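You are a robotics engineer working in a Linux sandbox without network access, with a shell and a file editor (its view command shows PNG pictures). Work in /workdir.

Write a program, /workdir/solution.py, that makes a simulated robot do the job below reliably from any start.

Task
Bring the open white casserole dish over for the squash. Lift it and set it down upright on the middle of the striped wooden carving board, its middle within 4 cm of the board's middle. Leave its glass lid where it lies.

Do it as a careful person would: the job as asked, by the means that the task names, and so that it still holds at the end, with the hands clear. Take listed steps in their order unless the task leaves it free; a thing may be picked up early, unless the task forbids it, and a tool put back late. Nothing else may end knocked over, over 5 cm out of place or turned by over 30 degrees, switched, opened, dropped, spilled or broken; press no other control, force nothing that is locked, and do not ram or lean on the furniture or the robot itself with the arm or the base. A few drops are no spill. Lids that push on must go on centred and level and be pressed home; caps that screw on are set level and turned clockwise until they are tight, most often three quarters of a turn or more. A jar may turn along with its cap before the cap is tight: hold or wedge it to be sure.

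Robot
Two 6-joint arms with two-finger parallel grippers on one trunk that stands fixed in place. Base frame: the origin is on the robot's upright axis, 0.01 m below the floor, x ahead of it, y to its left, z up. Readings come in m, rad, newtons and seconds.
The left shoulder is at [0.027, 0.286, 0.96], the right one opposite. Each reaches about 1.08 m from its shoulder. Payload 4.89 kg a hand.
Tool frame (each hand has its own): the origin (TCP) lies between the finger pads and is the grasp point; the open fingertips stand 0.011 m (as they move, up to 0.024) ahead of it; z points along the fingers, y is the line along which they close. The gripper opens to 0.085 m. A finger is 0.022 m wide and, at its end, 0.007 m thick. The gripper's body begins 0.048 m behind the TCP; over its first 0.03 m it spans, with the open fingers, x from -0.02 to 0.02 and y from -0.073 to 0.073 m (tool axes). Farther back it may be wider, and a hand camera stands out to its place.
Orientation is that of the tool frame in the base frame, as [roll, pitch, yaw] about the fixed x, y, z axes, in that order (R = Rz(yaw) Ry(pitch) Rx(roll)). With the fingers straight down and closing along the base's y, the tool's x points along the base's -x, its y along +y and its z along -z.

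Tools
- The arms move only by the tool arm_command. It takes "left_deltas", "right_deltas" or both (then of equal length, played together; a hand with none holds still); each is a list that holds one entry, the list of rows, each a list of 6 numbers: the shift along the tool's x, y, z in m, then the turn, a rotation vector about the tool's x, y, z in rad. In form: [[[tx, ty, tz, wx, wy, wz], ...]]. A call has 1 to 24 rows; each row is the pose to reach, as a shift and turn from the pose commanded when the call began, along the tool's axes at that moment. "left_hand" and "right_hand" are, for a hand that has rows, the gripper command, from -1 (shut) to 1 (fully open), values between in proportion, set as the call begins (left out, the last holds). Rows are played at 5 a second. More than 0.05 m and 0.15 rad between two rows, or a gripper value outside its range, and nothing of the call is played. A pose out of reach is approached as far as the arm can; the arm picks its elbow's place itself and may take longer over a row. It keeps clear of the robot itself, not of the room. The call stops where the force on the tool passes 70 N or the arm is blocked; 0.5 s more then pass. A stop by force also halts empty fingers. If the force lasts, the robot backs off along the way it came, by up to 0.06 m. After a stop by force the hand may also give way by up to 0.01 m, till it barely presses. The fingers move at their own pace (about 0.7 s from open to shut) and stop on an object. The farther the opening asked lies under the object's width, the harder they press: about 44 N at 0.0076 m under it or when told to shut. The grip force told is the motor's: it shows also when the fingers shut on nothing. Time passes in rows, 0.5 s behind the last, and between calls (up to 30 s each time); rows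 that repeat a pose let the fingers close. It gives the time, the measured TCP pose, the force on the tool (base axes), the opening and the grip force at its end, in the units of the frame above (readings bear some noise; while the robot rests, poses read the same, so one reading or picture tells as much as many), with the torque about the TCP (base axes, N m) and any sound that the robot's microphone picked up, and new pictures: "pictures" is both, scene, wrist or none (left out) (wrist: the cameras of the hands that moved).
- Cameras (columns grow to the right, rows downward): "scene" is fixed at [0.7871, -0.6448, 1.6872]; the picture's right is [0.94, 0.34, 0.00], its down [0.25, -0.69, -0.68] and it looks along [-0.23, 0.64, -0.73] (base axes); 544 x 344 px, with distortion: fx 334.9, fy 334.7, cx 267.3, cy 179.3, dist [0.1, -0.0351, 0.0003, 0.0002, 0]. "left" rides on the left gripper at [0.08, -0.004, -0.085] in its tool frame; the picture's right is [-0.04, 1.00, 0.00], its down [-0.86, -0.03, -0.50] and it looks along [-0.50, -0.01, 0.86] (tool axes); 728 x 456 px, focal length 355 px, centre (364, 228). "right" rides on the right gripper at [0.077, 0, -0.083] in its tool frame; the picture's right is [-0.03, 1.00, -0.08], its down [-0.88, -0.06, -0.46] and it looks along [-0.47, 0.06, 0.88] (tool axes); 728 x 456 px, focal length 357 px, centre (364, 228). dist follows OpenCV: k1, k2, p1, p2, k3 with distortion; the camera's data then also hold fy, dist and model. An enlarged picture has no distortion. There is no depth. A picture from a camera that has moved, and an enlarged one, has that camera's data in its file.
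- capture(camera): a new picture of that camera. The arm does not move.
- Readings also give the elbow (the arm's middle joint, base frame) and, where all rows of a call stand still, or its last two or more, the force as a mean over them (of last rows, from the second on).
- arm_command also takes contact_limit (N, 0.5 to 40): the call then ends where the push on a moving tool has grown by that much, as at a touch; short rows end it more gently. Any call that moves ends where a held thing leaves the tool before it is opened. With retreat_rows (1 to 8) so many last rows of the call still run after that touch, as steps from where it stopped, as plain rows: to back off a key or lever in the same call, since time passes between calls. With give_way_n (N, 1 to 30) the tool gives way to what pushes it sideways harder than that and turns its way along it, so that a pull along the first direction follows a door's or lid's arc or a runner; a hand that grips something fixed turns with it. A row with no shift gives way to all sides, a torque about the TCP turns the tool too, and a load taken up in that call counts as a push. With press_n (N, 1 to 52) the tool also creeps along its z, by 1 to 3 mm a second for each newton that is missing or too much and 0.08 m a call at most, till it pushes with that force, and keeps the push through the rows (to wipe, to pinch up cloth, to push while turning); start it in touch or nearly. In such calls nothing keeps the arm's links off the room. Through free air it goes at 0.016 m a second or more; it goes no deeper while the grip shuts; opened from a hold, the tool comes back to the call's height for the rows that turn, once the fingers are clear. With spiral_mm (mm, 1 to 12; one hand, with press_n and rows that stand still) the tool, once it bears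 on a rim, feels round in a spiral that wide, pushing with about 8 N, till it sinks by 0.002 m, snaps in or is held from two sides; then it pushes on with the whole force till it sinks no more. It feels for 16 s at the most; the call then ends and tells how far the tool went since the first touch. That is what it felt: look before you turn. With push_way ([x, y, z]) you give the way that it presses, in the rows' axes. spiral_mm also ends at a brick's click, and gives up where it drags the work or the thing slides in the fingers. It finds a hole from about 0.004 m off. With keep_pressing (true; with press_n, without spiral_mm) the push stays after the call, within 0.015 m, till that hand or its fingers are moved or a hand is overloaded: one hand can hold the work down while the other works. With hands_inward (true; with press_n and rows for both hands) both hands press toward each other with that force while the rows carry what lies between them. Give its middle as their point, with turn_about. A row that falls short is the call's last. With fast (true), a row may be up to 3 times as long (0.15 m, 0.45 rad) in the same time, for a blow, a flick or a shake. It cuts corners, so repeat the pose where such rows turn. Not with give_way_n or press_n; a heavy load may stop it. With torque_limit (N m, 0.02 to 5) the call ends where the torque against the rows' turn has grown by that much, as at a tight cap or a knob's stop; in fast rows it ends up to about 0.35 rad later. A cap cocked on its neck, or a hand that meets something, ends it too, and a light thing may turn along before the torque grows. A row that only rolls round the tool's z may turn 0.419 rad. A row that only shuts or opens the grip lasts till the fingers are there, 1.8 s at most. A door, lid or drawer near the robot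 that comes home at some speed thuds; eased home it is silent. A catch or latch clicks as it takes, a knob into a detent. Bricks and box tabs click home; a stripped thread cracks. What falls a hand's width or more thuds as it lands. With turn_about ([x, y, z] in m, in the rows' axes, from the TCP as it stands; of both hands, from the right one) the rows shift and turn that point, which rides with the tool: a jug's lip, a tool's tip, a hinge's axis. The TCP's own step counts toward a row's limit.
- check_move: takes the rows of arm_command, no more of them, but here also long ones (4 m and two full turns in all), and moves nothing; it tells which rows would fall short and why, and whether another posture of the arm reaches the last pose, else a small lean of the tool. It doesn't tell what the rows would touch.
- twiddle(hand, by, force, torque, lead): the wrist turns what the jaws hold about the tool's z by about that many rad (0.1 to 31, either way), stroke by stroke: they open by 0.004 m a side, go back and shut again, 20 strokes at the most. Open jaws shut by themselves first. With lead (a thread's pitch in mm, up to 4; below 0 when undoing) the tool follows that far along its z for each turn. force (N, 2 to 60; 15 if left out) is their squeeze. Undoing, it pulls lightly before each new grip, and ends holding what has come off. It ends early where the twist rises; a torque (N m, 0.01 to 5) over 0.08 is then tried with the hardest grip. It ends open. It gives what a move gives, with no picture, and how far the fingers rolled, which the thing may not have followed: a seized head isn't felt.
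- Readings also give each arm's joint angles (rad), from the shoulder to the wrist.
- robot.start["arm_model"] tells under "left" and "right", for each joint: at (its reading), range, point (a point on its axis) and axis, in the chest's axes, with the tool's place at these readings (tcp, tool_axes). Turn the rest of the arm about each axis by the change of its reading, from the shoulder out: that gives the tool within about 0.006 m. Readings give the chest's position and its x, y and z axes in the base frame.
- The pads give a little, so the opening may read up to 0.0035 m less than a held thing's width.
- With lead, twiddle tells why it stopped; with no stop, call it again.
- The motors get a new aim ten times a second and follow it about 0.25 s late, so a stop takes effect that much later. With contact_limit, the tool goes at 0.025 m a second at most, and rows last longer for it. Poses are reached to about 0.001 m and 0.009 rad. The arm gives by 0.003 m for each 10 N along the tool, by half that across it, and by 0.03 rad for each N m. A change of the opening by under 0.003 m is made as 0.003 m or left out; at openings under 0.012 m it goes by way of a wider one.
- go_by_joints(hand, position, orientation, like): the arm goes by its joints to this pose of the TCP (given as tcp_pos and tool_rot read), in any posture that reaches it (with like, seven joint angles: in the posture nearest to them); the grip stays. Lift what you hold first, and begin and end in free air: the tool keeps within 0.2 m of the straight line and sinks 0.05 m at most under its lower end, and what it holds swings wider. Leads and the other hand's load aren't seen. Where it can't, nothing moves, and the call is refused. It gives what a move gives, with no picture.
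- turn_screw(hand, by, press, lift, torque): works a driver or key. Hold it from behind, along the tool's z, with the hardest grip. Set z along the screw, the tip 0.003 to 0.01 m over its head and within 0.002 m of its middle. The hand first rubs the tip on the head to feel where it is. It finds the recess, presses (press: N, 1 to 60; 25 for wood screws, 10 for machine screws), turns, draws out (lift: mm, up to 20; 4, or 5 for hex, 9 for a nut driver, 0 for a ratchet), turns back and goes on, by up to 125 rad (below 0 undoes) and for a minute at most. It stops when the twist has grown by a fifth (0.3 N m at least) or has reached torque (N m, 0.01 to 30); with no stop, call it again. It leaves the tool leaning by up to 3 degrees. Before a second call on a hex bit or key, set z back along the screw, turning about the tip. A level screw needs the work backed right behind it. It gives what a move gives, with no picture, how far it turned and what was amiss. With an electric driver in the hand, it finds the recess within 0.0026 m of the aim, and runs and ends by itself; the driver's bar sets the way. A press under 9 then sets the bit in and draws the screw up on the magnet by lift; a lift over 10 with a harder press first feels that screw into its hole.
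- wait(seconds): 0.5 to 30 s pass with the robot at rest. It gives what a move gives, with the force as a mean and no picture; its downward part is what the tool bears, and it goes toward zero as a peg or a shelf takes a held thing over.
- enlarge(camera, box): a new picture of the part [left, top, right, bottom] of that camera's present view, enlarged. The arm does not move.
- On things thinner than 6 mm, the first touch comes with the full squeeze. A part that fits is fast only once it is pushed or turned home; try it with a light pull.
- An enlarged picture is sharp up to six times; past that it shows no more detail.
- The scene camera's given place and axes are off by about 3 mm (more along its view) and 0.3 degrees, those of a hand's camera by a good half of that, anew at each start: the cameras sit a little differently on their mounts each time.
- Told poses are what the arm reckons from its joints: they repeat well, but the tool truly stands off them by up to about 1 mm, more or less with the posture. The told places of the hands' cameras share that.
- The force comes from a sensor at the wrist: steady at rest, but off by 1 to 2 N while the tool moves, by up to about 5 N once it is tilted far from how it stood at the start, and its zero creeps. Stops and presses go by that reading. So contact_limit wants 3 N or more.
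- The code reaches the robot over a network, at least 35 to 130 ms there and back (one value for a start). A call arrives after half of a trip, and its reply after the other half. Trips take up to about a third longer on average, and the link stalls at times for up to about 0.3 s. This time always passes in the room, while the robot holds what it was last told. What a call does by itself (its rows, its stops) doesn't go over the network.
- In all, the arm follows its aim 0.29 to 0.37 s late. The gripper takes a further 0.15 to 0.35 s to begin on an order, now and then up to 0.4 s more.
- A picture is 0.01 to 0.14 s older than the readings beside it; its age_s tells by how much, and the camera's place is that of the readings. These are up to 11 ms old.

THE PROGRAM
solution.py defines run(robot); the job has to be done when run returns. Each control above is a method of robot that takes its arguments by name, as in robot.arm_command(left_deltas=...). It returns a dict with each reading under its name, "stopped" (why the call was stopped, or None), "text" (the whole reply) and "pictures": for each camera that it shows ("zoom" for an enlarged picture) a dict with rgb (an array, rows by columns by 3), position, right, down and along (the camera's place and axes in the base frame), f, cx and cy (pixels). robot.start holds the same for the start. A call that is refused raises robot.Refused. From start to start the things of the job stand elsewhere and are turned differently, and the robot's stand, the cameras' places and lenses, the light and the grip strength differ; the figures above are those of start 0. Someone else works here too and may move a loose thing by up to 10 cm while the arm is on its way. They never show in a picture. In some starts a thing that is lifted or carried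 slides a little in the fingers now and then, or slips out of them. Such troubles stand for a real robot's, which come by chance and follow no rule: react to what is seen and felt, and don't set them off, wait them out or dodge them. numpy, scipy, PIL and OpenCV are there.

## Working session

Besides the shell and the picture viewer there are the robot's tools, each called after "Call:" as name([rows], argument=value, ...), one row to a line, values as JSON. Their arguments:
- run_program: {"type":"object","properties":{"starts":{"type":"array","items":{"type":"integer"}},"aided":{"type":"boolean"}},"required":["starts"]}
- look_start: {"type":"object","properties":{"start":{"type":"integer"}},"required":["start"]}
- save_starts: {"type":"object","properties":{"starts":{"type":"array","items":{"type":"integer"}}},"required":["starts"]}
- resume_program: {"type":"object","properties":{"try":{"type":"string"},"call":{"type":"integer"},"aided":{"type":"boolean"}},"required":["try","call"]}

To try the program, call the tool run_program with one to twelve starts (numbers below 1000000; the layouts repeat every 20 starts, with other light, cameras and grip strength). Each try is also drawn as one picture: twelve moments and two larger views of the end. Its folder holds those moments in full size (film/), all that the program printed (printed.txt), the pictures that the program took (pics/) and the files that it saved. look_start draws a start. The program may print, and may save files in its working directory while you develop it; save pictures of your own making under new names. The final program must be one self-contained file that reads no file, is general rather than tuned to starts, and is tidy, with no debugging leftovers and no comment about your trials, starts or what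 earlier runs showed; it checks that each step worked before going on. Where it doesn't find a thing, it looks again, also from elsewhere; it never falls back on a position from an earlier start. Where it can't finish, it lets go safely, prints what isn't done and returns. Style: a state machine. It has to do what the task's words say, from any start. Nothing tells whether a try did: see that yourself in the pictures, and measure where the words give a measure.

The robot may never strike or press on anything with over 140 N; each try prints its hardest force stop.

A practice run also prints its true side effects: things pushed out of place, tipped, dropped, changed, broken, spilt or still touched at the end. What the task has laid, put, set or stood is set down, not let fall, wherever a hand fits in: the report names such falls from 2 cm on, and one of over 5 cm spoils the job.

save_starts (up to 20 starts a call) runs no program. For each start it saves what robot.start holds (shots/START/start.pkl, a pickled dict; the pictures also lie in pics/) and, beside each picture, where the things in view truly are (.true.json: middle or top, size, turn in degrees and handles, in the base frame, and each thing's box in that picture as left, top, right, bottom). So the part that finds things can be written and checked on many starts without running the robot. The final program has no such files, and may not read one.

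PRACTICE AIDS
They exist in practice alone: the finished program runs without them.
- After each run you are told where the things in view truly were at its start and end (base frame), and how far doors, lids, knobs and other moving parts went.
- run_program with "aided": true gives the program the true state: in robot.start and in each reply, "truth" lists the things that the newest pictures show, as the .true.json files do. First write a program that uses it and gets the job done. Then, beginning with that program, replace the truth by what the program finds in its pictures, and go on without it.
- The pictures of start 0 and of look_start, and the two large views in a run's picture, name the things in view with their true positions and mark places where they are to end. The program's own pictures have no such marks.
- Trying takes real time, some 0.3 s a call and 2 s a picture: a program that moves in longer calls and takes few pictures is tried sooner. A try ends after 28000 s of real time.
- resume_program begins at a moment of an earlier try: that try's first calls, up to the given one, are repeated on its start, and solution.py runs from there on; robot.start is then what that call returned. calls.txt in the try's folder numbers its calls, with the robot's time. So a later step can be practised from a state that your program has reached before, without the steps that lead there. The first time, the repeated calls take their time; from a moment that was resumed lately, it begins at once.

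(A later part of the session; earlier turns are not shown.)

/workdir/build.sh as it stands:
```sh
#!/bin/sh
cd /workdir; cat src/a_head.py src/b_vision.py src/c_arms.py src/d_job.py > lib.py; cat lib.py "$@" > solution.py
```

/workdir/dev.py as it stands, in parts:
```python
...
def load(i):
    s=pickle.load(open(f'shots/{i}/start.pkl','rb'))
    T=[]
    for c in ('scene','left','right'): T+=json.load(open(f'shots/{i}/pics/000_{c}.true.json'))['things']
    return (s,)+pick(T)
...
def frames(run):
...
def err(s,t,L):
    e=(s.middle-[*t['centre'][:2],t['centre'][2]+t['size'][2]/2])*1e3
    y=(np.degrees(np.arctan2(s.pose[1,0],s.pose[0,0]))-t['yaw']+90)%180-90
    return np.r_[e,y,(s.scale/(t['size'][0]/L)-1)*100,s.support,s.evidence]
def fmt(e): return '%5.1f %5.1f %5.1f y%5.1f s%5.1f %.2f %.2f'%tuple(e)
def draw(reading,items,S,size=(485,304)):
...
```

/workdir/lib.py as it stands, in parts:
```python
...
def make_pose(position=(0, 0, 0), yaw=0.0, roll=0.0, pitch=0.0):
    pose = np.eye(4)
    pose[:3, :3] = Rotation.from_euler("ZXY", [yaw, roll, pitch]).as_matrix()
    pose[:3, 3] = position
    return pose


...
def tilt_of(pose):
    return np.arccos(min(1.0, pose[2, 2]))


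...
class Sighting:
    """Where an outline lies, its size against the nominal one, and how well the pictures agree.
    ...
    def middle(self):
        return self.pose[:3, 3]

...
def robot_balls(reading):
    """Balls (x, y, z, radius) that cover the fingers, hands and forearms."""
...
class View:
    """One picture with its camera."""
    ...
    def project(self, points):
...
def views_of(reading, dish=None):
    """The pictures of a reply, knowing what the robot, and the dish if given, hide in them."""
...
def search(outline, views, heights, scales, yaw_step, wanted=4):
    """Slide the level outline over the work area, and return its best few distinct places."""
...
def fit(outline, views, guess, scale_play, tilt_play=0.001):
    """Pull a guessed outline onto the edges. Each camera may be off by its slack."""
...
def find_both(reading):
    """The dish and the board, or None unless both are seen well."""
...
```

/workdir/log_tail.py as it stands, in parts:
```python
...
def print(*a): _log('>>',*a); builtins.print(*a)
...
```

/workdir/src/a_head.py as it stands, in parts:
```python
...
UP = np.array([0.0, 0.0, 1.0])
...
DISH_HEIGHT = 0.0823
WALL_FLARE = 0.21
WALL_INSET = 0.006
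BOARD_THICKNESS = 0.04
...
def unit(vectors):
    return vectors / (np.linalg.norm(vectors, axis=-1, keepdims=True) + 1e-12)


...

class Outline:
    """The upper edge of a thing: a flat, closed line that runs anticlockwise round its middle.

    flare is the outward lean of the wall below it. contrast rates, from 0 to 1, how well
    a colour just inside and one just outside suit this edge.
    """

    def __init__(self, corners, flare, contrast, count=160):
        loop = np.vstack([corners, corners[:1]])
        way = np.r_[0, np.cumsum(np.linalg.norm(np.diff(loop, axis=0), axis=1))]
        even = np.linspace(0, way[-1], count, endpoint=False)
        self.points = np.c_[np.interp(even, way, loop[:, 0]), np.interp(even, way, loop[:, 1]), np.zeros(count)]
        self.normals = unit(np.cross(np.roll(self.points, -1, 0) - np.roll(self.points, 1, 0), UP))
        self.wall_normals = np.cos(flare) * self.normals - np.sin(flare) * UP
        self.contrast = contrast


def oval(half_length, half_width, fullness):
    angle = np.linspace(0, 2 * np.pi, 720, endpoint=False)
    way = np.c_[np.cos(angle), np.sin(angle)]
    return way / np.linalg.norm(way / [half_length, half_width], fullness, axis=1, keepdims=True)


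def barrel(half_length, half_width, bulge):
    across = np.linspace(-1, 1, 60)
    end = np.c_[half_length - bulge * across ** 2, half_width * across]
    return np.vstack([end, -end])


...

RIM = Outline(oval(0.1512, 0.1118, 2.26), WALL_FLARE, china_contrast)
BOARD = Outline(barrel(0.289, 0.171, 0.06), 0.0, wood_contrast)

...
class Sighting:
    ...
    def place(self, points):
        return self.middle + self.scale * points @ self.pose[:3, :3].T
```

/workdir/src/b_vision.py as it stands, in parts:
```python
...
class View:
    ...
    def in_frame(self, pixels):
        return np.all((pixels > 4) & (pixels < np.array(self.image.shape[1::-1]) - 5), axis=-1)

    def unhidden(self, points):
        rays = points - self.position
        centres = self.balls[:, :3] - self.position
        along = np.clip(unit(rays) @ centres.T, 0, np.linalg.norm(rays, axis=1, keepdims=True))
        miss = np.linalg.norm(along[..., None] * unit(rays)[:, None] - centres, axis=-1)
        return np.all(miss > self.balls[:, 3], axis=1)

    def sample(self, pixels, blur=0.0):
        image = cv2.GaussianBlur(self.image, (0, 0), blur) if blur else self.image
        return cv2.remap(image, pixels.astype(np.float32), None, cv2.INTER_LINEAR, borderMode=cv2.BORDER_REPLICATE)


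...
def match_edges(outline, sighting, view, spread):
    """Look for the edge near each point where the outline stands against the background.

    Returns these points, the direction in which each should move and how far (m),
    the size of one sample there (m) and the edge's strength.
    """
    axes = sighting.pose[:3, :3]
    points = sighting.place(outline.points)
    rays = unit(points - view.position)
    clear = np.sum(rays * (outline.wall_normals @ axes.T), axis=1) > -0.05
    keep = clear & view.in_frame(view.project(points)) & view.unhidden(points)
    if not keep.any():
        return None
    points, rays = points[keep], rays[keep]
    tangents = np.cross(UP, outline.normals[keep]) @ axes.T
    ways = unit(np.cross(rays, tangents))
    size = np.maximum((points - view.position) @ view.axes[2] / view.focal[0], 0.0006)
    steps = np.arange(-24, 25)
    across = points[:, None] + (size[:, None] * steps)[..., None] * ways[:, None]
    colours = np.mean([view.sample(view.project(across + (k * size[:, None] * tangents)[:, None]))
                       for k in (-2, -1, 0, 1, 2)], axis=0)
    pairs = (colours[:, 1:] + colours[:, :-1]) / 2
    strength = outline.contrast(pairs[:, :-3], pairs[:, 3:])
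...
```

```bash
cd /workdir && cat src/c_arms.py src/d_job.py; cat dev.py show.py
```

```text
# ---------------------------------------------------------------- the arms

class Reach:
    """How far one arm is from being stretched straight, by the robot's own arm model."""

    def __init__(self, model, chest):
        point, axis, tcp = (np.array(model[key]) for key in ("point", "axis", "tcp"))
        along = np.array(model["tool_axes"])[2]
        self.shoulder = point[0] + chest
        self.hand = (tcp - point[5]) @ along
        wrist = tcp - self.hand * along
        self.offset = (wrist - point[0]) @ axis[1]
        self.link = np.linalg.norm(wrist - point[5])
        self.length = sum(np.linalg.norm(np.cross(point[b] - point[a], axis[1])) for a, b in ((1, 3), (3, 4)))

    def spare(self, pose):
        wrist = pose[:3, 3] - self.hand * pose[:3, 2] - self.shoulder
        heading = np.arctan2(wrist[1], wrist[0]) - np.arcsin(np.clip(self.offset / np.hypot(*wrist[:2]), -1, 1))
        across = np.array([-np.sin(heading), np.cos(heading), 0.0])
        forearm_end = wrist - self.offset * across - self.link * unit(np.cross(pose[:3, 2], across))
        return self.length - np.linalg.norm(forearm_end)


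class Arms:
    """Moves both hands together, and keeps their commanded poses and the newest readings."""

    def __init__(self, robot):
        self.robot = robot
        self.reading = robot.start
        self.aim = {hand: tool_pose(robot.start, hand) for hand in HANDS}
        self.reach = {hand: Reach(robot.start["arm_model"][hand], robot.start["chest position"]) for hand in HANDS}
        self.zero = dict.fromkeys(HANDS, 0.0)

    def opening(self, hand):
        return self.reading[f"{hand}_opening"]

    def holding(self):
        """The hands whose fingers are shut on something as thick as the rim."""
        return [hand for hand in HANDS if RIM_THICKNESS[0] < self.opening(hand) < RIM_THICKNESS[1]]

    def weigh(self):
        """What each hand bears (N), read at rest."""
        self.reading = self.robot.wait(seconds=0.5)
        return {hand: self.zero[hand] - self.reading.get(f"{hand}_mean force", self.reading[f"{hand}_ft_force"])[2]
                for hand in HANDS}

    def tare(self):
        self.zero = {hand: self.zero[hand] - load for hand, load in self.weigh().items()}

    def realign(self):
        """With free hands, correct the commanded poses by the measured ones."""
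        for hand in HANDS:
            error = step_between(self.aim[hand], tool_pose(self.reading, hand))
            if np.linalg.norm(error[3:]) < 0.008:
                error[3:] = 0
            self.aim[hand] = stepped(self.aim[hand], error)

    def play(self, paths, opening=None, **options):
        """Follow a list of poses with each hand. Tells whether they got to the end."""
        for first in range(0, max(map(len, paths.values()), default=0), 24):
            parts = {hand: path[first:first + 24] for hand, path in paths.items()}
            order = {f"{hand}_deltas": [[step_between(self.aim[hand], pose).tolist() for pose in part]]
                     for hand, part in parts.items()}
            if opening is not None:
                order.update({f"{hand}_hand": 2 * opening / FULL_OPENING - 1 for hand in parts})
            self.reading = self.robot.arm_command(**order, **options)
            if self.reading["stopped"] or "out of reach" in self.reading["text"]:
                for hand, part in parts.items():
                    reached = tool_pose(self.reading, hand)[:3, 3]
                    nearest = min([self.aim[hand], *part], key=lambda pose: np.linalg.norm(pose[:3, 3] - reached))
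                    self.aim[hand] = shifted(nearest, reached - nearest[:3, 3])
                return False
            self.aim.update({hand: part[-1] for hand, part in parts.items()})
        return True

    def go(self, goals, pace=0.045, **options):
        """Move each hand straight to its goal."""
        steps = {hand: step_between(self.aim[hand], goal) for hand, goal in goals.items()}
        shares = progress(steps.values(), pace, eased="contact_limit" not in options)
        return self.play({hand: [stepped(self.aim[hand], share * step) for share in shares]
                          for hand, step in steps.items()}, **options)

    def lower(self, hands, distance, **options):
        return self.go({hand: shifted(self.aim[hand], -distance * UP) for hand in hands}, **options)

    def carry(self, start, end, pace):
        """Move both hands as one body with the thing between them, from one pose of it to another."""
        step = step_between(start, end)
        moves = [stepped(start, share * step) @ np.linalg.inv(start) for share in progress([step], pace)]
        return self.play({hand: [move @ self.aim[hand] for move in moves] for hand in HANDS})

    def set_fingers(self, opening):
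        return self.go(self.aim, opening=opening)


# ---------------------------------------------------------------- the plan

@dataclass
class Hold:
    """One hand's poses over the rim and astride it, in the dish's frame."""
    hover: np.ndarray
    grip: np.ndarray


def rim_pose(index, scale, hand, lean, depth):
    """A hand in the plane of the wall at one point of the rim, in the dish's frame."""
    outward = RIM.normals[index]
    across = SIDE[hand] * outward
    wall = make_pose(scale * (RIM.points[index] - WALL_INSET * outward),
                     yaw=np.arctan2(-across[0], across[1]), roll=-SIDE[hand] * WALL_FLARE)
    return wall @ make_pose(-depth * UP, pitch=-lean) @ FINGERS_DOWN


def route(dish, board):
    """Level poses of the rim: above where it stands, above the board's end, above the board's middle.

    Coming in along the board keeps the dish away from what stands beside it.
    """
    length = board.pose[:3, 0]
    distance = (dish.middle - board.middle) @ length
    half_length = board.scale * BOARD.points[:, 0].max()
    entry = [board.middle + np.sign(distance) * half_length * length] if abs(distance) > half_length + 0.05 else []
    height = board.middle[2] + CLEARANCE + DISH_HEIGHT * dish.scale
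    return [make_pose((x, y, height), yaw_of(dish.pose)) for x, y, _ in (dish.middle, *entry, board.middle)]


def choose_holds(dish, board, reach):
    """Opposite points of the rim that the arms reach all the way: near its flat sides, with little lean."""
    ends = (dish.pose, shifted(route(dish, board)[-1], -CLEARANCE * UP))
    count = len(RIM.points)
    best, least = None, np.inf
    for index in range(0, count, 4):
        across = dish.pose[:3, :3] @ RIM.normals[index]
        if across[1] < np.cos(0.6):
            continue
        holds, cost = {}, 2 * abs(RIM.normals[index, 0])
        for hand, at in zip(HANDS, (index, index - count // 2)):
            for lean in np.linspace(0, 0.7, 8):
                hover = rim_pose(at, dish.scale, hand, lean, -HOVER)
                spare = min(reach[hand].spare(pose @ hover) for pose in ends)
                if spare > REACH_SPARE:
                    break
            holds[hand] = Hold(hover, rim_pose(at, dish.scale, hand, lean, GRIP_DEPTH))
            cost += 2 * lean ** 2 + 100 * max(0.0, REACH_SPARE - spare) if spare > 0 else np.inf
        if cost < least:
            best, least = holds, cost
    return best


# ---------------------------------------------------------------- the job

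class State(Enum):
    LOOK = auto()
    APPROACH = auto()
    STRADDLE = auto()
    GRIP = auto()
    LIFT = auto()
    CARRY = auto()
    SET_DOWN = auto()
    RELEASE = auto()
    WITHDRAW = auto()
    DONE = auto()
    GIVEN_UP = auto()


class Job:
    """Each state is a method that does one step, checks it and names the next state.

    Whatever goes wrong, the dish is set down, the hands come clear and the robot looks afresh.
    """

    def __init__(self, robot):
        self.robot = robot
        self.arms = Arms(robot)
        self.dish = self.board = self.holds = None
        self.first_lookout = 0
        self.approaches = 0

    def run(self):
        state, refusals = State.LOOK, 0
        while state not in (State.DONE, State.GIVEN_UP):
            try:
                state = getattr(self, state.name.lower())()
            except self.robot.Refused as refusal:
                print(f"A call was refused: {refusal}")
                refusals += 1
                if refusals > 3:
                    state = self.give_up("the robot refuses its moves")
                else:
                    state = State.LOOK if state in (State.LOOK, State.APPROACH) else State.SET_DOWN

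    @staticmethod
    def give_up(reason):
        print(f"Not done: the dish isn't known to stand on the middle of the board, since {reason}.")
        return State.GIVEN_UP

    @staticmethod
    def setback(finding, state):
        print(finding)
        return state

    def look(self):
        for left, right, tip in LOOKOUTS[self.first_lookout:] + LOOKOUTS[:self.first_lookout]:
            goals = {hand: make_pose(place, pitch=tip) @ FINGERS_DOWN for hand, place in zip(HANDS, (left, right))}
            self.arms.go(goals, opening=FULL_OPENING, pictures="both")
            self.arms.realign()
            found = find_both(self.arms.reading)
            if found:
                break
            print("The dish and the board aren't both clear from here.")
        else:
            return self.give_up("the dish or the board can't be found")
        self.dish, self.board = found
        off_middle = np.linalg.norm((self.dish.middle - self.board.middle)[:2])
        standing = tilt_of(self.dish.pose) < 0.08 and abs(foot_height(self.dish, self.board)) < 0.02
        if standing and off_middle < GOOD_ENOUGH:
            print(f"Done: the dish stands upright, {100 * off_middle:.1f} cm from the middle of the board.")
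            return State.DONE
        return State.APPROACH

    def approach(self):
        self.approaches += 1
        if self.approaches > MOST_APPROACHES:
            return self.give_up("every try at moving it went wrong")
        self.holds = choose_holds(self.dish, self.board, self.arms.reach)
        if not self.holds:
            return self.give_up("the hands can't both reach its rim")
        arrived = self.arms.go({hand: self.dish.pose @ hold.hover for hand, hold in self.holds.items()},
                               opening=RIM_OPENING, pictures="both")
        self.arms.realign()
        if not arrived:
            return self.setback("The hands didn't get over the rim.", State.LOOK)
        seen = fit(RIM, views_of(self.arms.reading), self.dish, 0.01)
        if not is_sure(seen, 0.65, 0.5):
            return self.setback("The dish isn't where it was.", State.LOOK)
        moved = np.linalg.norm(seen.middle - self.dish.middle)
        self.dish = seen
        return State.STRADDLE if moved < 0.01 else State.APPROACH

    def straddle(self):
        goals = {hand: self.dish.pose @ hold.grip for hand, hold in self.holds.items()}
        arrived = self.arms.go(goals, pace=0.005, contact_limit=TOUCH, pictures="both")
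        if max(self.arms.aim[hand][2, 3] - goals[hand][2, 3] for hand in HANDS) > GRIP_DEPTH + 0.004:
            return self.setback("The fingers met something on the way down.", State.WITHDRAW)
        seen = fit(RIM, views_of(self.arms.reading), self.dish, 0.002)
        if not is_sure(seen, 0.55, 0.1) or np.linalg.norm(seen.middle - self.dish.middle) > 0.02:
            return self.setback("The rim isn't between the fingers as planned.", State.WITHDRAW)
        if not arrived:
            self.arms.lower(HANDS, -0.002)
        return State.GRIP

    def grip(self):
        self.arms.tare()
        self.arms.set_fingers(0.0)
        self.arms.weigh()
        if len(self.arms.holding()) < 2:
            return self.setback("The fingers didn't shut on the rim.", State.RELEASE)
        return State.LIFT

    def is_borne(self):
        return sum(self.arms.weigh().values()) > LEAST_WEIGHT and len(self.arms.holding()) == 2

    def lift(self):
        if self.arms.carry(self.dish.pose, route(self.dish, self.board)[0], pace=0.012) and self.is_borne():
            return State.CARRY
        return self.setback("The dish didn't come up in both hands.", State.SET_DOWN)

    def carry(self):
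        poses = route(self.dish, self.board)
        for start, end in zip(poses, poses[1:]):
            if not (self.arms.carry(start, end, pace=0.025) and self.is_borne()):
                return self.setback("The dish slipped or was held up on the way.", State.SET_DOWN)
        self.first_lookout = 1
        return State.SET_DOWN

    def set_down(self):
        """Go down to a touch, then ease each hand on until what lies below has taken its load."""
        arms = self.arms
        self.draw_back([hand for hand in HANDS if arms.opening(hand) < RIM_THICKNESS[0]])
        lowest = self.board.middle[2] - BOARD_THICKNESS + DISH_HEIGHT * self.dish.scale - GRIP_DEPTH - 0.015
        for step in range(40):
            bearing = [hand for hand, load in arms.weigh().items()
                       if load > UNLOADED and arms.opening(hand) > RIM_THICKNESS[0] and arms.aim[hand][2, 3] > lowest]
            if not bearing:
                break
            if step % 10:
                arms.lower(bearing, 0.0015)
            else:
                hands = {*bearing, *arms.holding()}
                room = min(arms.aim[hand][2, 3] for hand in hands) - lowest
                arms.lower(hands, max(room, 0.0), pace=0.003, contact_limit=TOUCH - 1)
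        return State.RELEASE

    def release(self):
        for _ in range(3):
            self.arms.set_fingers(RIM_OPENING)
            if all(self.arms.opening(hand) > RIM_OPENING - 0.008 for hand in HANDS):
                return State.WITHDRAW
        return self.setback("The fingers didn't open all the way.", State.WITHDRAW)

    def draw_back(self, hands):
        """Slide these hands up along the wall, off the rim."""
        return self.arms.go({hand: self.arms.aim[hand] @ np.linalg.inv(self.holds[hand].grip) @ self.holds[hand].hover
                             for hand in hands}, pace=0.015)

    def withdraw(self):
        clear = self.board.middle[2] + DISH_HEIGHT * self.dish.scale + HOVER
        if not self.draw_back([hand for hand in HANDS if self.arms.aim[hand][2, 3] < clear]):
            print("The hands stopped short on the way up.")
        return State.LOOK


def run(robot):
    Job(robot).run()
import pickle,json,numpy as np,cv2
def load(i):
    s=pickle.load(open(f'shots/{i}/start.pkl','rb'))
    T=[]
    for c in ('scene','left','right'): T+=json.load(open(f'shots/{i}/pics/000_{c}.true.json'))['things']
    return (s,)+pick(T)
def pick(T):
    d=[t for t in T if t['name']=='casserole dish']
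    b=[t for t in T if t['name']=='carving board' and 'centre' in t]
    return d[0] if d else None,b[0] if b else None
def project(p,X):
    d=X-p['position']; z=d@p['along']; x=d@p['right']/z; y=d@p['down']/z
    if 'dist' in p:
        k1,k2,p1,p2,k3=p['dist']; r=x*x+y*y; g=1+r*(k1+r*(k2+r*k3))
        x,y=x*g+2*p1*x*y+p2*(r+2*x*x),y*g+p1*(r+2*y*y)+2*p2*x*y
    return np.stack([p['cx']+p['f']*x,p['cy']+p.get('fy',p['f'])*y],-1)
import glob,os
def frames(run):
    fs=sorted(glob.glob(f'{run}/r[0-9]*.pkl')); ids=sorted({os.path.basename(p)[:3] for p in glob.glob(f'{run}/pics/*.png')})
    out=[]
    for k,f in enumerate(fs):
        d=pickle.load(open(f,'rb'))
        for c,p in d['pictures'].items():
            if 'png' in p: p['rgb']=cv2.imdecode(p.pop('png'),1)
            else: p['rgb']=cv2.imread(f'{run}/pics/{ids[k]}_{c}.png')[...,::-1]
        d['name']=f; out.append(d)
    return out
def err(s,t,L):
    e=(s.middle-[*t['centre'][:2],t['centre'][2]+t['size'][2]/2])*1e3
    y=(np.degrees(np.arctan2(s.pose[1,0],s.pose[0,0]))-t['yaw']+90)%180-90
    return np.r_[e,y,(s.scale/(t['size'][0]/L)-1)*100,s.support,s.evidence]
def fmt(e): return '%5.1f %5.1f %5.1f y%5.1f s%5.1f %.2f %.2f'%tuple(e)
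def draw(reading,items,S,size=(485,304)):
    o=[]
    for c in ('right','left','scene'):
        v=S.View(c,reading['pictures'][c],S.robot_balls(reading)); im=np.ascontiguousarray(reading['pictures'][c]['rgb'][...,::-1])
        for ol,s in items:
            for u in v.project(s.place(ol.points)).clip(-9999,9999): cv2.circle(im,tuple(int(round(a)) for a in u),1,(255,0,0),-1)
            m=S.match_edges(ol,s,v,0.004)
            if m is not None:
                for u,k in zip(v.project(m[0]),m[4]): cv2.circle(im,tuple(int(round(a)) for a in u),2,(0,255,0) if k>.35 else (0,0,255),-1)
        o.append(cv2.resize(im,size,interpolation=cv2.INTER_AREA))
    return np.hstack(o)
import sys,pickle,numpy as np
def calls(run):
    o=[]
    with open(run+'/all.pkl','rb') as f:
        try:
            while 1: o.append(pickle.load(f))
        except EOFError: return o
def line(n,l):
    t=[t for t in l.get('truth') or [] if t['name']=='casserole dish']
    t=f"{t[0]['centre']} y{t[0]['yaw']:.0f} t{t[0]['tilt']}".replace(', ',',') if t else ''
    return ' '.join([str(n),l['state'][:5],l['call'][0],str(l['clock'])]+['%s z%.3f Fy%.0f Fz%.1f Tx%.1f o%.1f'%(h[0],l[h+'_tcp_pos'][2],*l[h+'_ft_force'][1:],l[h+'_wrist_torque'][0],l[h+'_opening']*1e3) for h in('left','right')]+[t,(l['stopped'] or '')[11:50]])
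if __name__=='__main__':
    C=calls(sys.argv[1]); a,b=(map(int,sys.argv[2:4]) if len(sys.argv)>2 else (0,999))
    for n,l in list(enumerate(C))[a:b+1]:
        if len(sys.argv)>4 and l['call']!='wait' and not l['stopped']: continue
        print(line(n,l))
```

```bash
cd /workdir && python show.py runs/006_start29 0 16; echo; python show.py runs/006_start24 0 14; ls runs
```

```text
0 start s 0.0 l z1.158 Fy0 Fz0.0 Tx0.0 o85.2 r z1.169 Fy0 Fz0.0 Tx0.0 o85.2 [0.788,-0.174,0.955] y14 t0 
1 look a 3.9 l z1.370 Fy0 Fz-0.7 Tx-0.0 o85.2 r z1.360 Fy-0 Fz0.6 Tx0.1 o85.2 [0.788,-0.174,0.955] y14 t0 
2 appro a 11.1 l z1.101 Fy-1 Fz0.1 Tx0.1 o40.3 r z1.070 Fy1 Fz0.1 Tx-0.2 o40.3 [0.788,-0.174,0.955] y14 t0 
3 look a 15.3 l z1.370 Fy-1 Fz-0.1 Tx0.1 o84.7 r z1.360 Fy-0 Fz-0.1 Tx0.0 o85.2 [0.788,-0.174,0.955] y14 t0 
4 appro a 22.3 l z1.095 Fy-0 Fz0.3 Tx0.1 o40.1 r z1.058 Fy1 Fz0.4 Tx-0.2 o40.3 [0.788,-0.174,0.955] y14 t0 
5 look a 26.8 l z1.370 Fy-1 Fz-0.1 Tx0.1 o85.2 r z1.360 Fy-0 Fz-0.6 Tx0.1 o85.2 [0.788,-0.174,0.955] y14 t0 
6 appro a 33.8 l z1.085 Fy-0 Fz0.6 Tx0.1 o40.3 r z1.085 Fy0 Fz0.2 Tx-0.1 o40.1 [0.788,-0.174,0.955] y14 t0 
7 appro a 35.0 l z1.074 Fy-0 Fz0.4 Tx0.1 o40.3 r z1.075 Fy1 Fz-0.5 Tx-0.1 o40.1 [0.788,-0.174,0.955] y14 t0 
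8 strad a 39.4 l z0.990 Fy-0 Fz0.6 Tx0.1 o40.3 r z0.989 Fy0 Fz0.2 Tx-0.1 o40.1 [0.788,-0.174,0.955] y14 t0 
9 grip w 40.5 l z0.990 Fy0 Fz0.4 Tx0.0 o40.3 r z0.989 Fy1 Fz0.1 Tx-0.1 o40.1 [0.788,-0.174,0.955] y14 t0 
10 grip a 42.1 l z0.988 Fy27 Fz0.2 Tx-0.2 o10.3 r z0.987 Fy-27 Fz0.1 Tx0.1 o10.1 [0.79,-0.177,0.955] y14 t0 
11 grip w 43.1 l z0.988 Fy28 Fz0.2 Tx-0.2 o10.3 r z0.987 Fy-28 Fz0.2 Tx0.2 o10.1 [0.79,-0.177,0.955] y14 t0 
12 lift a 45.7 l z1.054 Fy28 Fz-6.4 Tx-0.1 o10.1 r z1.054 Fy-27 Fz-6.3 Tx0.1 o10.1 [0.791,-0.177,1.021] y14 t0 
13 lift w 46.8 l z1.054 Fy28 Fz-6.5 Tx-0.1 o10.1 r z1.054 Fy-27 Fz-6.2 Tx0.1 o10.1 [0.791,-0.177,1.021] y14 t0 
14 carry a 49.9 l z1.054 Fy28 Fz-6.4 Tx-0.1 o10.1 r z1.053 Fy-28 Fz-5.8 Tx0.2 o9.6 [0.707,-0.001,1.022] y15 t1 
15 carry w 51.0 l z1.054 Fy27 Fz-6.1 Tx-0.1 o10.1 r z1.053 Fy-28 Fz-6.0 Tx0.2 o9.6 [0.707,-0.001,1.022] y15 t1 
16 carry a 55.3 l z1.054 Fy27 Fz-5.9 Tx-0.2 o10.3 r z1.053 Fy-26 Fz-6.7 Tx0.1 o10.1 [0.651,0.281,1.022] y15 t1 

0 start s 0.0 l z1.249 Fy0 Fz0.0 Tx0.0 o85.3 r z1.175 Fy0 Fz0.0 Tx0.0 o85.3 [0.565,-0.238,0.961] y6 t0 
1 look a 2.1 l z1.369 Fy-0 Fz-0.1 Tx0.1 o85.3 r z1.359 Fy0 Fz0.0 Tx-0.0 o85.3 [0.565,-0.238,0.961] y6 t0 
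2 appro a 7.3 l z1.072 Fy-0 Fz0.3 Tx0.1 o39.4 r z1.073 Fy-0 Fz0.8 Tx-0.0 o40.5 [0.565,-0.238,0.961] y6 t0 
3 strad a 12.0 l z0.990 Fy-0 Fz0.6 Tx0.0 o39.4 r z0.992 Fy0 Fz1.1 Tx-0.1 o40.5 [0.587,-0.285,0.961] y6 t0 row 18 (right hand): the force on the t
4 withd a 14.6 l z1.075 Fy-0 Fz-0.2 Tx0.0 o39.4 r z1.077 Fy0 Fz0.0 Tx-0.0 o40.5 [0.587,-0.285,0.961] y6 t0 
5 look a 18.5 l z1.371 Fy-1 Fz-0.3 Tx0.1 o85.3 r z1.360 Fy1 Fz-0.5 Tx-0.1 o85.3 [0.587,-0.285,0.961] y6 t0 
6 appro a 23.9 l z1.075 Fy-0 Fz0.5 Tx0.0 o39.4 r z1.075 Fy0 Fz-0.2 Tx-0.1 o40.5 [0.587,-0.285,0.961] y6 t0 
7 strad a 28.3 l z0.989 Fy0 Fz0.4 Tx0.0 o39.4 r z0.989 Fy0 Fz0.5 Tx-0.1 o40.5 [0.587,-0.285,0.961] y6 t0 
8 grip w 29.5 l z0.989 Fy0 Fz0.5 Tx-0.0 o39.4 r z0.989 Fy0 Fz0.6 Tx-0.1 o40.5 [0.587,-0.285,0.961] y6 t0 
9 grip a 31.0 l z0.989 Fy-3 Fz1.0 Tx0.2 o9.9 r z0.989 Fy3 Fz0.8 Tx-0.2 o10.9 [0.587,-0.285,0.961] y7 t0 
10 grip w 32.1 l z0.989 Fy-3 Fz0.2 Tx0.1 o9.9 r z0.989 Fy4 Fz1.0 Tx-0.2 o10.9 [0.587,-0.285,0.961] y7 t0 
11 lift a 34.6 l z1.058 Fy-3 Fz-6.8 Tx-0.0 o9.9 r z1.058 Fy4 Fz-6.3 Tx-0.1 o10.9 [0.587,-0.286,1.03] y6 t0 
12 lift w 35.7 l z1.058 Fy-4 Fz-6.7 Tx-0.0 o9.9 r z1.058 Fy4 Fz-6.3 Tx-0.2 o10.9 [0.588,-0.286,1.03] y6 t0 
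13 carry a 39.0 l z1.058 Fy-6 Fz-6.0 Tx0.2 o9.9 r z1.057 Fy5 Fz-5.3 Tx-0.1 o10.9 [0.682,-0.105,1.03] y6 t0 
14 carry w 40.1 l z1.058 Fy-4 Fz-6.1 Tx0.1 o9.9 r z1.058 Fy4 Fz-5.7 Tx-0.1 o10.9 [0.682,-0.105,1.03] y6 t0 
002_start0
003_start1
004_start10
004_start11
004_start12
004_start13
004_start2
004_start3
004_start4
004_start5
004_start6
004_start7
004_start8
004_start9
005_start11
005_start14
005_start18
005_start19
005_start20
005_start3
006_start15
006_start16
006_start17
006_start21
006_start22
006_start23
006_start24
006_start25
006_start26
006_start27
006_start28
006_start29
```

```bash
cd /workdir && cat > t.py <<'E'
import lib as S, dev, numpy as np, cv2
F=dev.frames('runs/006_start29')
rows=[]
for r in F[:8]:
    if r['state']=='look':
        f=S.find_both(r); d,b=f
        print(r['name'],r['state'],dev.fmt(dev.err(d,r['known']['casserole dish'],0.3024)),'tilt',np.degrees(S.tilt_of(d.pose)).round(1),'scale',d.scale, r['known']['casserole dish']['size'])
        print('   board',dev.fmt(dev.err(b,r['known']['carving board'],0.578)))
        last=d
    elif r['state']=='approach':
        d=S.fit(S.RIM,S.views_of(r),last,0.01)
        print(r['name'],r['state'],dev.fmt(dev.err(d,r['known']['casserole dish'],0.3024)))
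    else: continue
    if len(rows)<2: rows.append(dev.draw(r,[(S.RIM,d)],S,size=(660,414)))
cv2.imwrite('pics/a.png',np.vstack(rows))
E
python t.py
```

```text
runs/006_start29/r001.pkl look -14.3 -14.6  17.2 y -3.1 s -9.7 0.84 1.23 tilt 8.9 scale 0.8777536838160027 [0.294, 0.219, 0.081]
   board  -4.9  -4.3   5.2 y  0.2 s -2.4 1.00 1.46
runs/006_start29/r002.pkl approach -22.9 -11.6  20.1 y -4.0 s -9.4 0.51 0.56
runs/006_start29/r003.pkl look  -7.8 -13.5   8.6 y -5.7 s -6.4 0.87 1.30 tilt 9.6 scale 0.9095913488324757 [0.294, 0.219, 0.081]
   board  -4.9  -3.6   4.1 y  0.2 s -2.3 1.00 1.47
runs/006_start29/r004.pkl approach -18.5 -14.6  17.8 y -6.6 s -5.6 0.63 0.62
runs/006_start29/r005.pkl look -12.5  -6.2  16.8 y  2.6 s -7.5 0.88 1.26 tilt 0.0 scale 0.8991818327625414 [0.294, 0.219, 0.081]
   board  -4.8  -4.0   5.5 y  0.2 s -2.6 1.00 1.46
runs/006_start29/r006.pkl approach  -0.9  -4.2   5.4 y -2.1 s -7.4 0.78 1.07
runs/006_start29/r007.pkl approach  -0.7  -1.3   5.3 y -0.6 s -7.7 0.83 1.05
```

View /workdir/pics/a.png

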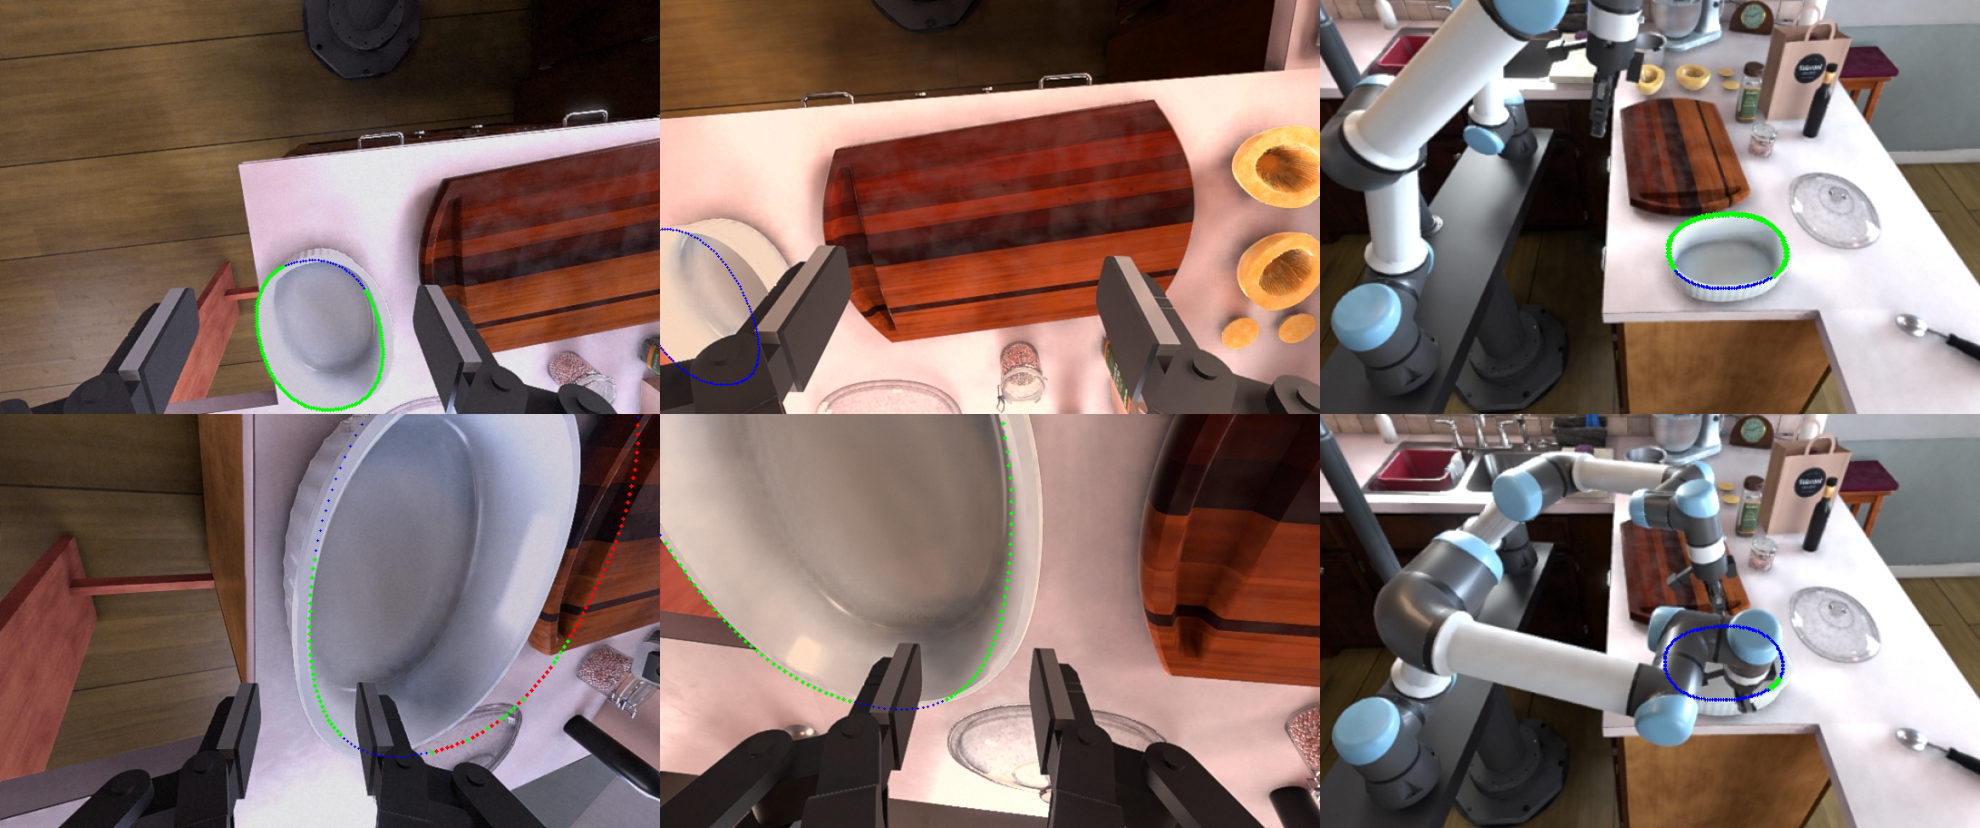

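```bash
cd /workdir && cat >> dev.py <<'E'
def truth_sighting(t,S,L=0.3024):
    return S.Sighting(S.make_pose([*t['centre'][:2],t['centre'][2]+t['size'][2]/2],np.radians(t['yaw'])),t['size'][0]/L)
E
cat > t.py <<'E'
import lib as S, dev, numpy as np, cv2
F=dev.frames('runs/006_start29')
for r in F[:8]:
    t=r['known']['casserole dish']
    d=S.fit(S.RIM,S.views_of(r),dev.truth_sighting(t,S),0.05)
    print(r['name'],r['state'],dev.fmt(dev.err(d,t,0.3024)))
r=F[0]; t=r['known']['casserole dish']; views=S.views_of(r)
b=S.find_both(r)[1]
heights = b.middle[2] + S.DISH_HEIGHT - S.BOARD_THICKNESS * np.array([0, 0.5, 1])
for g in S.search(S.RIM, views, heights, np.arange(0.88, 1.1, 0.05), np.radians(10)):
    print(dev.fmt(dev.err(g,t,0.3024)),'->',dev.fmt(dev.err(S.fit(S.RIM,views,g,0.05),t,0.3024)))
ims=[]
for c in ('right','scene'):
    v=S.View(c,r['pictures'][c],S.robot_balls(r)); u=v.project(dev.truth_sighting(t,S).middle); h=110 if c=='right' else 70
    im=cv2.getRectSubPix(np.ascontiguousarray(r['pictures'][c]['rgb'][...,::-1]),(2*h,2*h),tuple(map(float,u)))
    ims.append(cv2.resize(im,(700,700),interpolation=cv2.INTER_CUBIC))
cv2.imwrite('pics/a.png',np.hstack(ims))
E
python t.py; nproc
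```

```text
runs/006_start29/r000.pkl start  -9.5  22.5 -22.5 y  1.8 s -0.2 0.97 0.61
runs/006_start29/r001.pkl look -11.3  -1.8   9.2 y -0.1 s -2.5 0.96 1.39
runs/006_start29/r002.pkl approach  -3.5  -2.4  -0.4 y  1.0 s  0.8 0.91 1.01
runs/006_start29/r003.pkl look -12.8  -2.0   8.1 y -0.7 s -2.4 0.89 1.32
runs/006_start29/r004.pkl approach  -2.7  -2.3  -1.0 y  1.0 s  1.3 0.97 0.94
runs/006_start29/r005.pkl look -11.6  -2.1   9.3 y -0.8 s -2.5 0.88 1.27
runs/006_start29/r006.pkl approach  -2.5  -1.7  -0.3 y  1.0 s  0.4 0.87 1.23
runs/006_start29/r007.pkl approach  -3.2  -1.1  -0.4 y  1.0 s  0.5 0.90 1.18
2Traceback (most recent call last):
  File "/workdir/t.py", line 8, in <module>
    b=S.find_both(r)[1]
      ~~~~~~~~~~~~~~^^^
TypeError: 'NoneType' object is not subscriptable
```

View /workdir/pics/a.png

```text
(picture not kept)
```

```bash
cd /workdir && sed -i 's/^r=F\[0\]/r=F[1]/; s/F\[:8\]/F[:0]/' t.py && python t.py
```

```text
-10.0  -2.0   6.0 y -4.0 s -9.5 0.00 0.00 -> -13.8  -6.3  17.5 y  2.6 s -7.6 0.82 1.19
-22.0 -14.0  26.0 y -4.0 s -9.5 0.00 0.00 -> -14.1  -6.5  17.7 y  2.4 s -7.7 0.81 1.19
-34.0 -44.0   6.0 y-74.0 s -9.5 0.00 0.00 -> -33.1 -53.7  20.7 y-69.6 s -8.3 0.54 0.75
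-34.0  10.0   6.0 y-24.0 s  5.9 0.00 0.00 -> -22.7   3.2   2.0 y -8.8 s  6.5 0.61 0.91
```

View /workdir/pics/a.png

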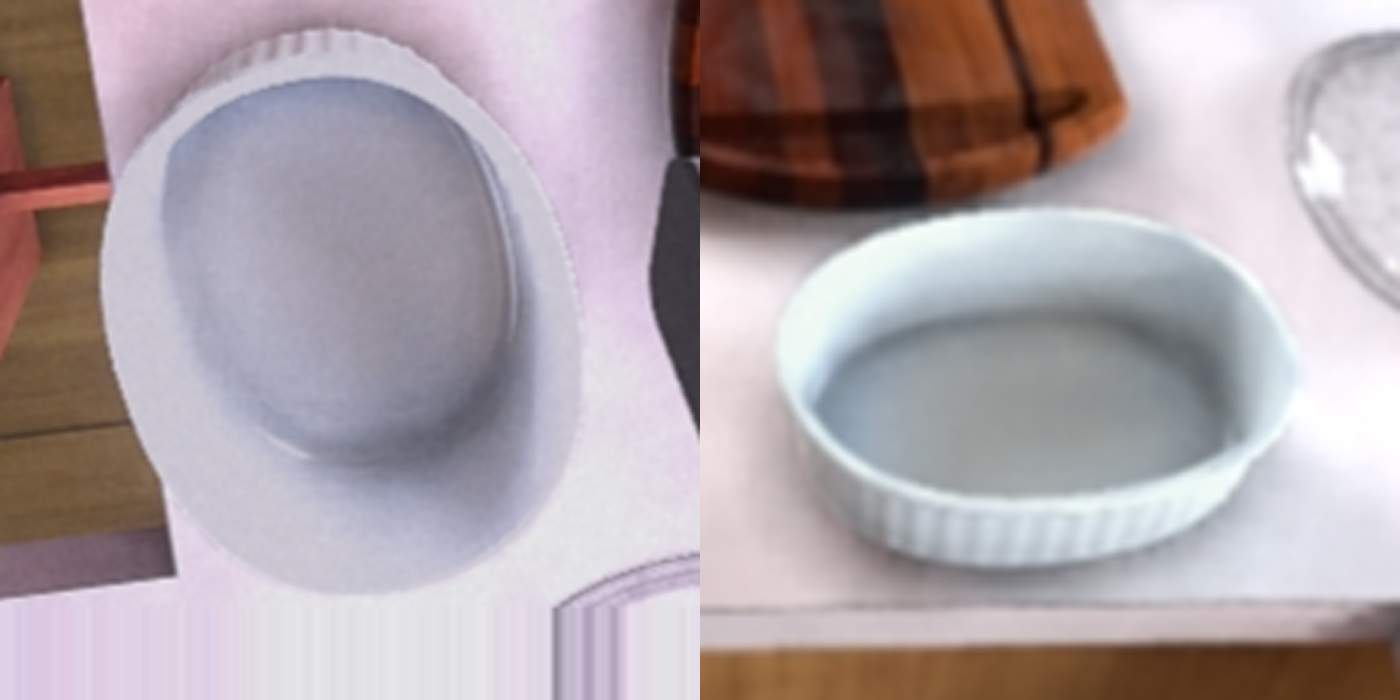

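```bash
cd /workdir && cp -r src src_v1 && cp lib.py lib_v1.py && python - <<'E'
import re
p='src/a_head.py'; s=open(p).read()
old=s[s.index('class Outline:'):s.index('def oval(')]
new='''class Outline:
    """The upper edge of a thing: a flat, closed line that runs anticlockwise round its middle.

    flare is the outward lean of the wall below it. A hollow thing, with a wall this thick, has
    an inner edge too. contrast rates, from 0 to 1, how well a colour just on the thing's top
    and one just off it suit an edge.
    """

    def __init__(self, corners, contrast, flare=0.0, wall=None, count=160):
        loop = np.vstack([corners, corners[:1]])
        way = np.r_[0, np.cumsum(np.linalg.norm(np.diff(loop, axis=0), axis=1))]
        even = np.linspace(0, way[-1], count, endpoint=False)
        self.points = np.c_[np.interp(even, way, loop[:, 0]), np.interp(even, way, loop[:, 1]), np.zeros(count)]
        self.normals = unit(np.cross(np.roll(self.points, -1, 0) - np.roll(self.points, 1, 0), UP))
        self.edge_points, self.edge_normals = self.points, self.normals
        if wall:
            self.edge_points = np.vstack([self.points, self.points - wall * self.normals])
            self.edge_normals = np.vstack([self.normals, -self.normals])
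        self.face_normals = np.cos(flare) * self.edge_normals
        self.face_normals[:count] -= np.sin(flare) * UP
        self.face_normals[count:] += np.sin(flare) * UP
        self.contrast = contrast


'''
s=s.replace(old,new)
s=s.replace('RIM = Outline(oval(0.1512, 0.1118, 2.26), WALL_FLARE, china_contrast)','RIM = Outline(oval(0.1512, 0.1118, 2.26), china_contrast, WALL_FLARE, RIM_WIDTH)')
s=s.replace('BOARD = Outline(barrel(0.289, 0.171, 0.06), 0.0, wood_contrast)','BOARD = Outline(barrel(0.289, 0.171, 0.06), wood_contrast)')
s=s.replace('WALL_FLARE = 0.21\n','RIM_WIDTH = 0.009\nWALL_FLARE = 0.21\n')
open(p,'w').write(s)
p='src/b_vision.py'; s=open(p).read()
s=s.replace('''    points = sighting.place(outline.points)
    rays''','''    points = sighting.place(outline.edge_points)
    rays''').replace('outline.wall_normals','outline.face_normals').replace('np.cross(UP, outline.normals[keep])','np.cross(UP, outline.edge_normals[keep])')
open(p,'w').write(s)
E
./build.sh log_tail.py
cat > cache.py <<'E'
import dev,glob,pickle,sys,os,numpy as np
os.makedirs('cache',exist_ok=True)
for run in sorted(glob.glob('runs/*')):
    n=os.path.basename(run)
    if n[:3]<'005' or os.path.exists(f'cache/{n}.pkl'): continue
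    F=[r for r in dev.frames(run) if 'casserole dish' in r['known']]
    if F: pickle.dump(F,open(f'cache/{n}.pkl','wb'))
E
python cache.py; cat >> dev.py <<'E'
def cached(states,pat='*'):
    for f in sorted(glob.glob(f'cache/{pat}.pkl')):
        for r in pickle.load(open(f,'rb')):
            if r['state'] in states and any(t['name']=='casserole dish' for t in r['truth']): yield r
E
cat > t.py <<'E'
import lib as S, lib_v1 as V, dev, numpy as np, cv2
# slope profile across the rim, in the rim's plane, with the pose from the outer edge only
prof={}
for r in dev.cached(['approach','look']):
    t=r['known']['casserole dish']
    if t['tilt']>0: continue
    views=V.views_of(r)
    d=V.fit(V.RIM,views,dev.truth_sighting(t,V),0.005)
    if d.support<0.85: continue
    for v,c in zip(views,r['pictures']):
        off=np.arange(-20,8.1,1)*1e-3
        P=np.stack([d.place(S.RIM.points+o*S.RIM.normals) for o in off],1)
        px=v.project(P); ok=v.in_frame(px).all(1)&v.unhidden(P[:,15])
        col=v.sample(px); g=np.linalg.norm(np.diff(col,axis=1),axis=-1); g/=g.max(1,keepdims=True)+2
        face=np.sum(S.unit(P[:,20]-v.position)*(V.RIM.wall_normals@d.pose[:3,:3].T),1)
        for nm,m in (('near',face<-0.15),('mid',abs(face)<=0.15),('far',face>0.15)):
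          for nm2,m2 in (('side',abs(S.RIM.normals[:,0])<0.7),('end',abs(S.RIM.normals[:,0])>=0.7)):
            prof.setdefault((r['state'][:4],'scene' if c=='scene' else 'wrist',nm,nm2),[]).append(g[ok&m&m2])
print(' '*34,' '.join('%3d'%o for o in np.arange(-20,8)))
for k in sorted(prof):
    g=np.vstack(prof[k])
    if len(g)>50: print('%-28s %5d'%(' '.join(k),len(g)),' '.join('%3d'%(100*a) for a in g.mean(0)))
E
python t.py
```

```text
                                   -20 -19 -18 -17 -16 -15 -14 -13 -12 -11 -10  -9  -8  -7  -6  -5  -4  -3  -2  -1   0   1   2   3   4   5   6   7
appr scene far end             547   9   9   9  10  11  14  17  21  25  30  34  36  37  38  38  38  37  35  33  31  28  26  24  24  24  24  24  24
appr scene far side           1021  10  10  11  12  12  14  15  17  20  22  25  28  31  32  34  35  36  39  40  42  44  44  41  37  32  26  21  17
appr scene mid end             278  13  13  13  13  13  13  13  13  13  14  14  16  18  20  22  23  22  20  18  17  16  18  22  30  38  48  57  60
appr scene mid side            364  16  17  19  20  21  22  23  24  26  27  28  26  24  20  18  19  24  30  36  39  41  44  42  38  35  33  34  32
appr scene near end            385   8   8   9   9  10  10  11  12  15  21  29  35  40  41  38  34  31  31  31  29  25  22  21  21  20  19  21  24
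appr scene near side           520  11  12  13  15  18  20  23  26  28  29  28  28  28  26  25  24  25  29  32  34  36  35  34  32  28  25  23  22
appr wrist far end             521   7   7   6   5   6   7   9  13  17  19  17  14  12  14  21  28  29  30  31  32  29  24  19  13  10  10  10   9
appr wrist far side           1659   5   5   5   5   5   5   7   9  10   8   8   8  11  22  24  21  17  18  21  27  31  40  25  11   6   4   4   3
appr wrist mid side           1490   3   3   3   4   4   5   5   6  11  24  32  16   8  12   5   1   1   3   7  12  17  47  65  19   9   7   6   6
look scene far end            1500   5   5   6   7   8  10  13  16  20  25  30  35  39  42  43  43  42  40  38  36  34  32  30  28  25  22  19  17
look scene far side           2335   5   5   6   6   7   8  10  12  14  17  19  22  26  29  32  35  37  41  43  45  46  45  43  39  34  28  23  18
look scene mid end             457   7   7   7   7   7   7   8   9  10  11  12  14  15  16  16  17  15  15  16  17  20  25  31  38  48  56  59  54
look scene mid side            762  10  10  11  11  12  13  14  16  17  17  18  17  16  16  17  20  23  29  36  44  47  50  50  47  43  38  32  26
look scene near end            639   7   7   8   8   8   9  11  14  19  25  31  34  35  35  35  33  32  30  27  25  24  24  24  23  22  23  25  29
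look scene near side          1004   6   7   8   9  11  12  15  17  19  22  24  26  27  28  28  29  29  29  30  30  32  33  33  33  33  33  33  34
look wrist far end            2346   7   8   8   9   8   7   5   4   4   5   6   8   8   7   6   9  20  39  61  68  55  31  15   9   6   5   5   4
look wrist far side           3995   8   9   9   8   8   7   5   4   4   4   5   6   6   5   5   5   8  17  36  61  72  58  33  15   7   4   4   4
look wrist mid end             904   8   9  10  10  13  20  30  33  27  18  11   6   3   2   2   4   8  20  39  63  68  49  24  11   6   4   3   3
look wrist mid side            427   7   7   7   8   9  12  17  19  20  18  16  13  10   6   5   3   3   6  17  35  50  56  51  38  22  11   8   6
look wrist near end            335   5   6   6   6   7  10  14  22  35  43  42  32  20  12   6   5   8  12  13  20  34  41  36  27  20  17  16  16
look wrist near side          1164   4   4   4   4   5   6   7   9  13  16  21  28  34  31  20  11   7   8  11  16  20  30  35  29  22  17  13  11
```

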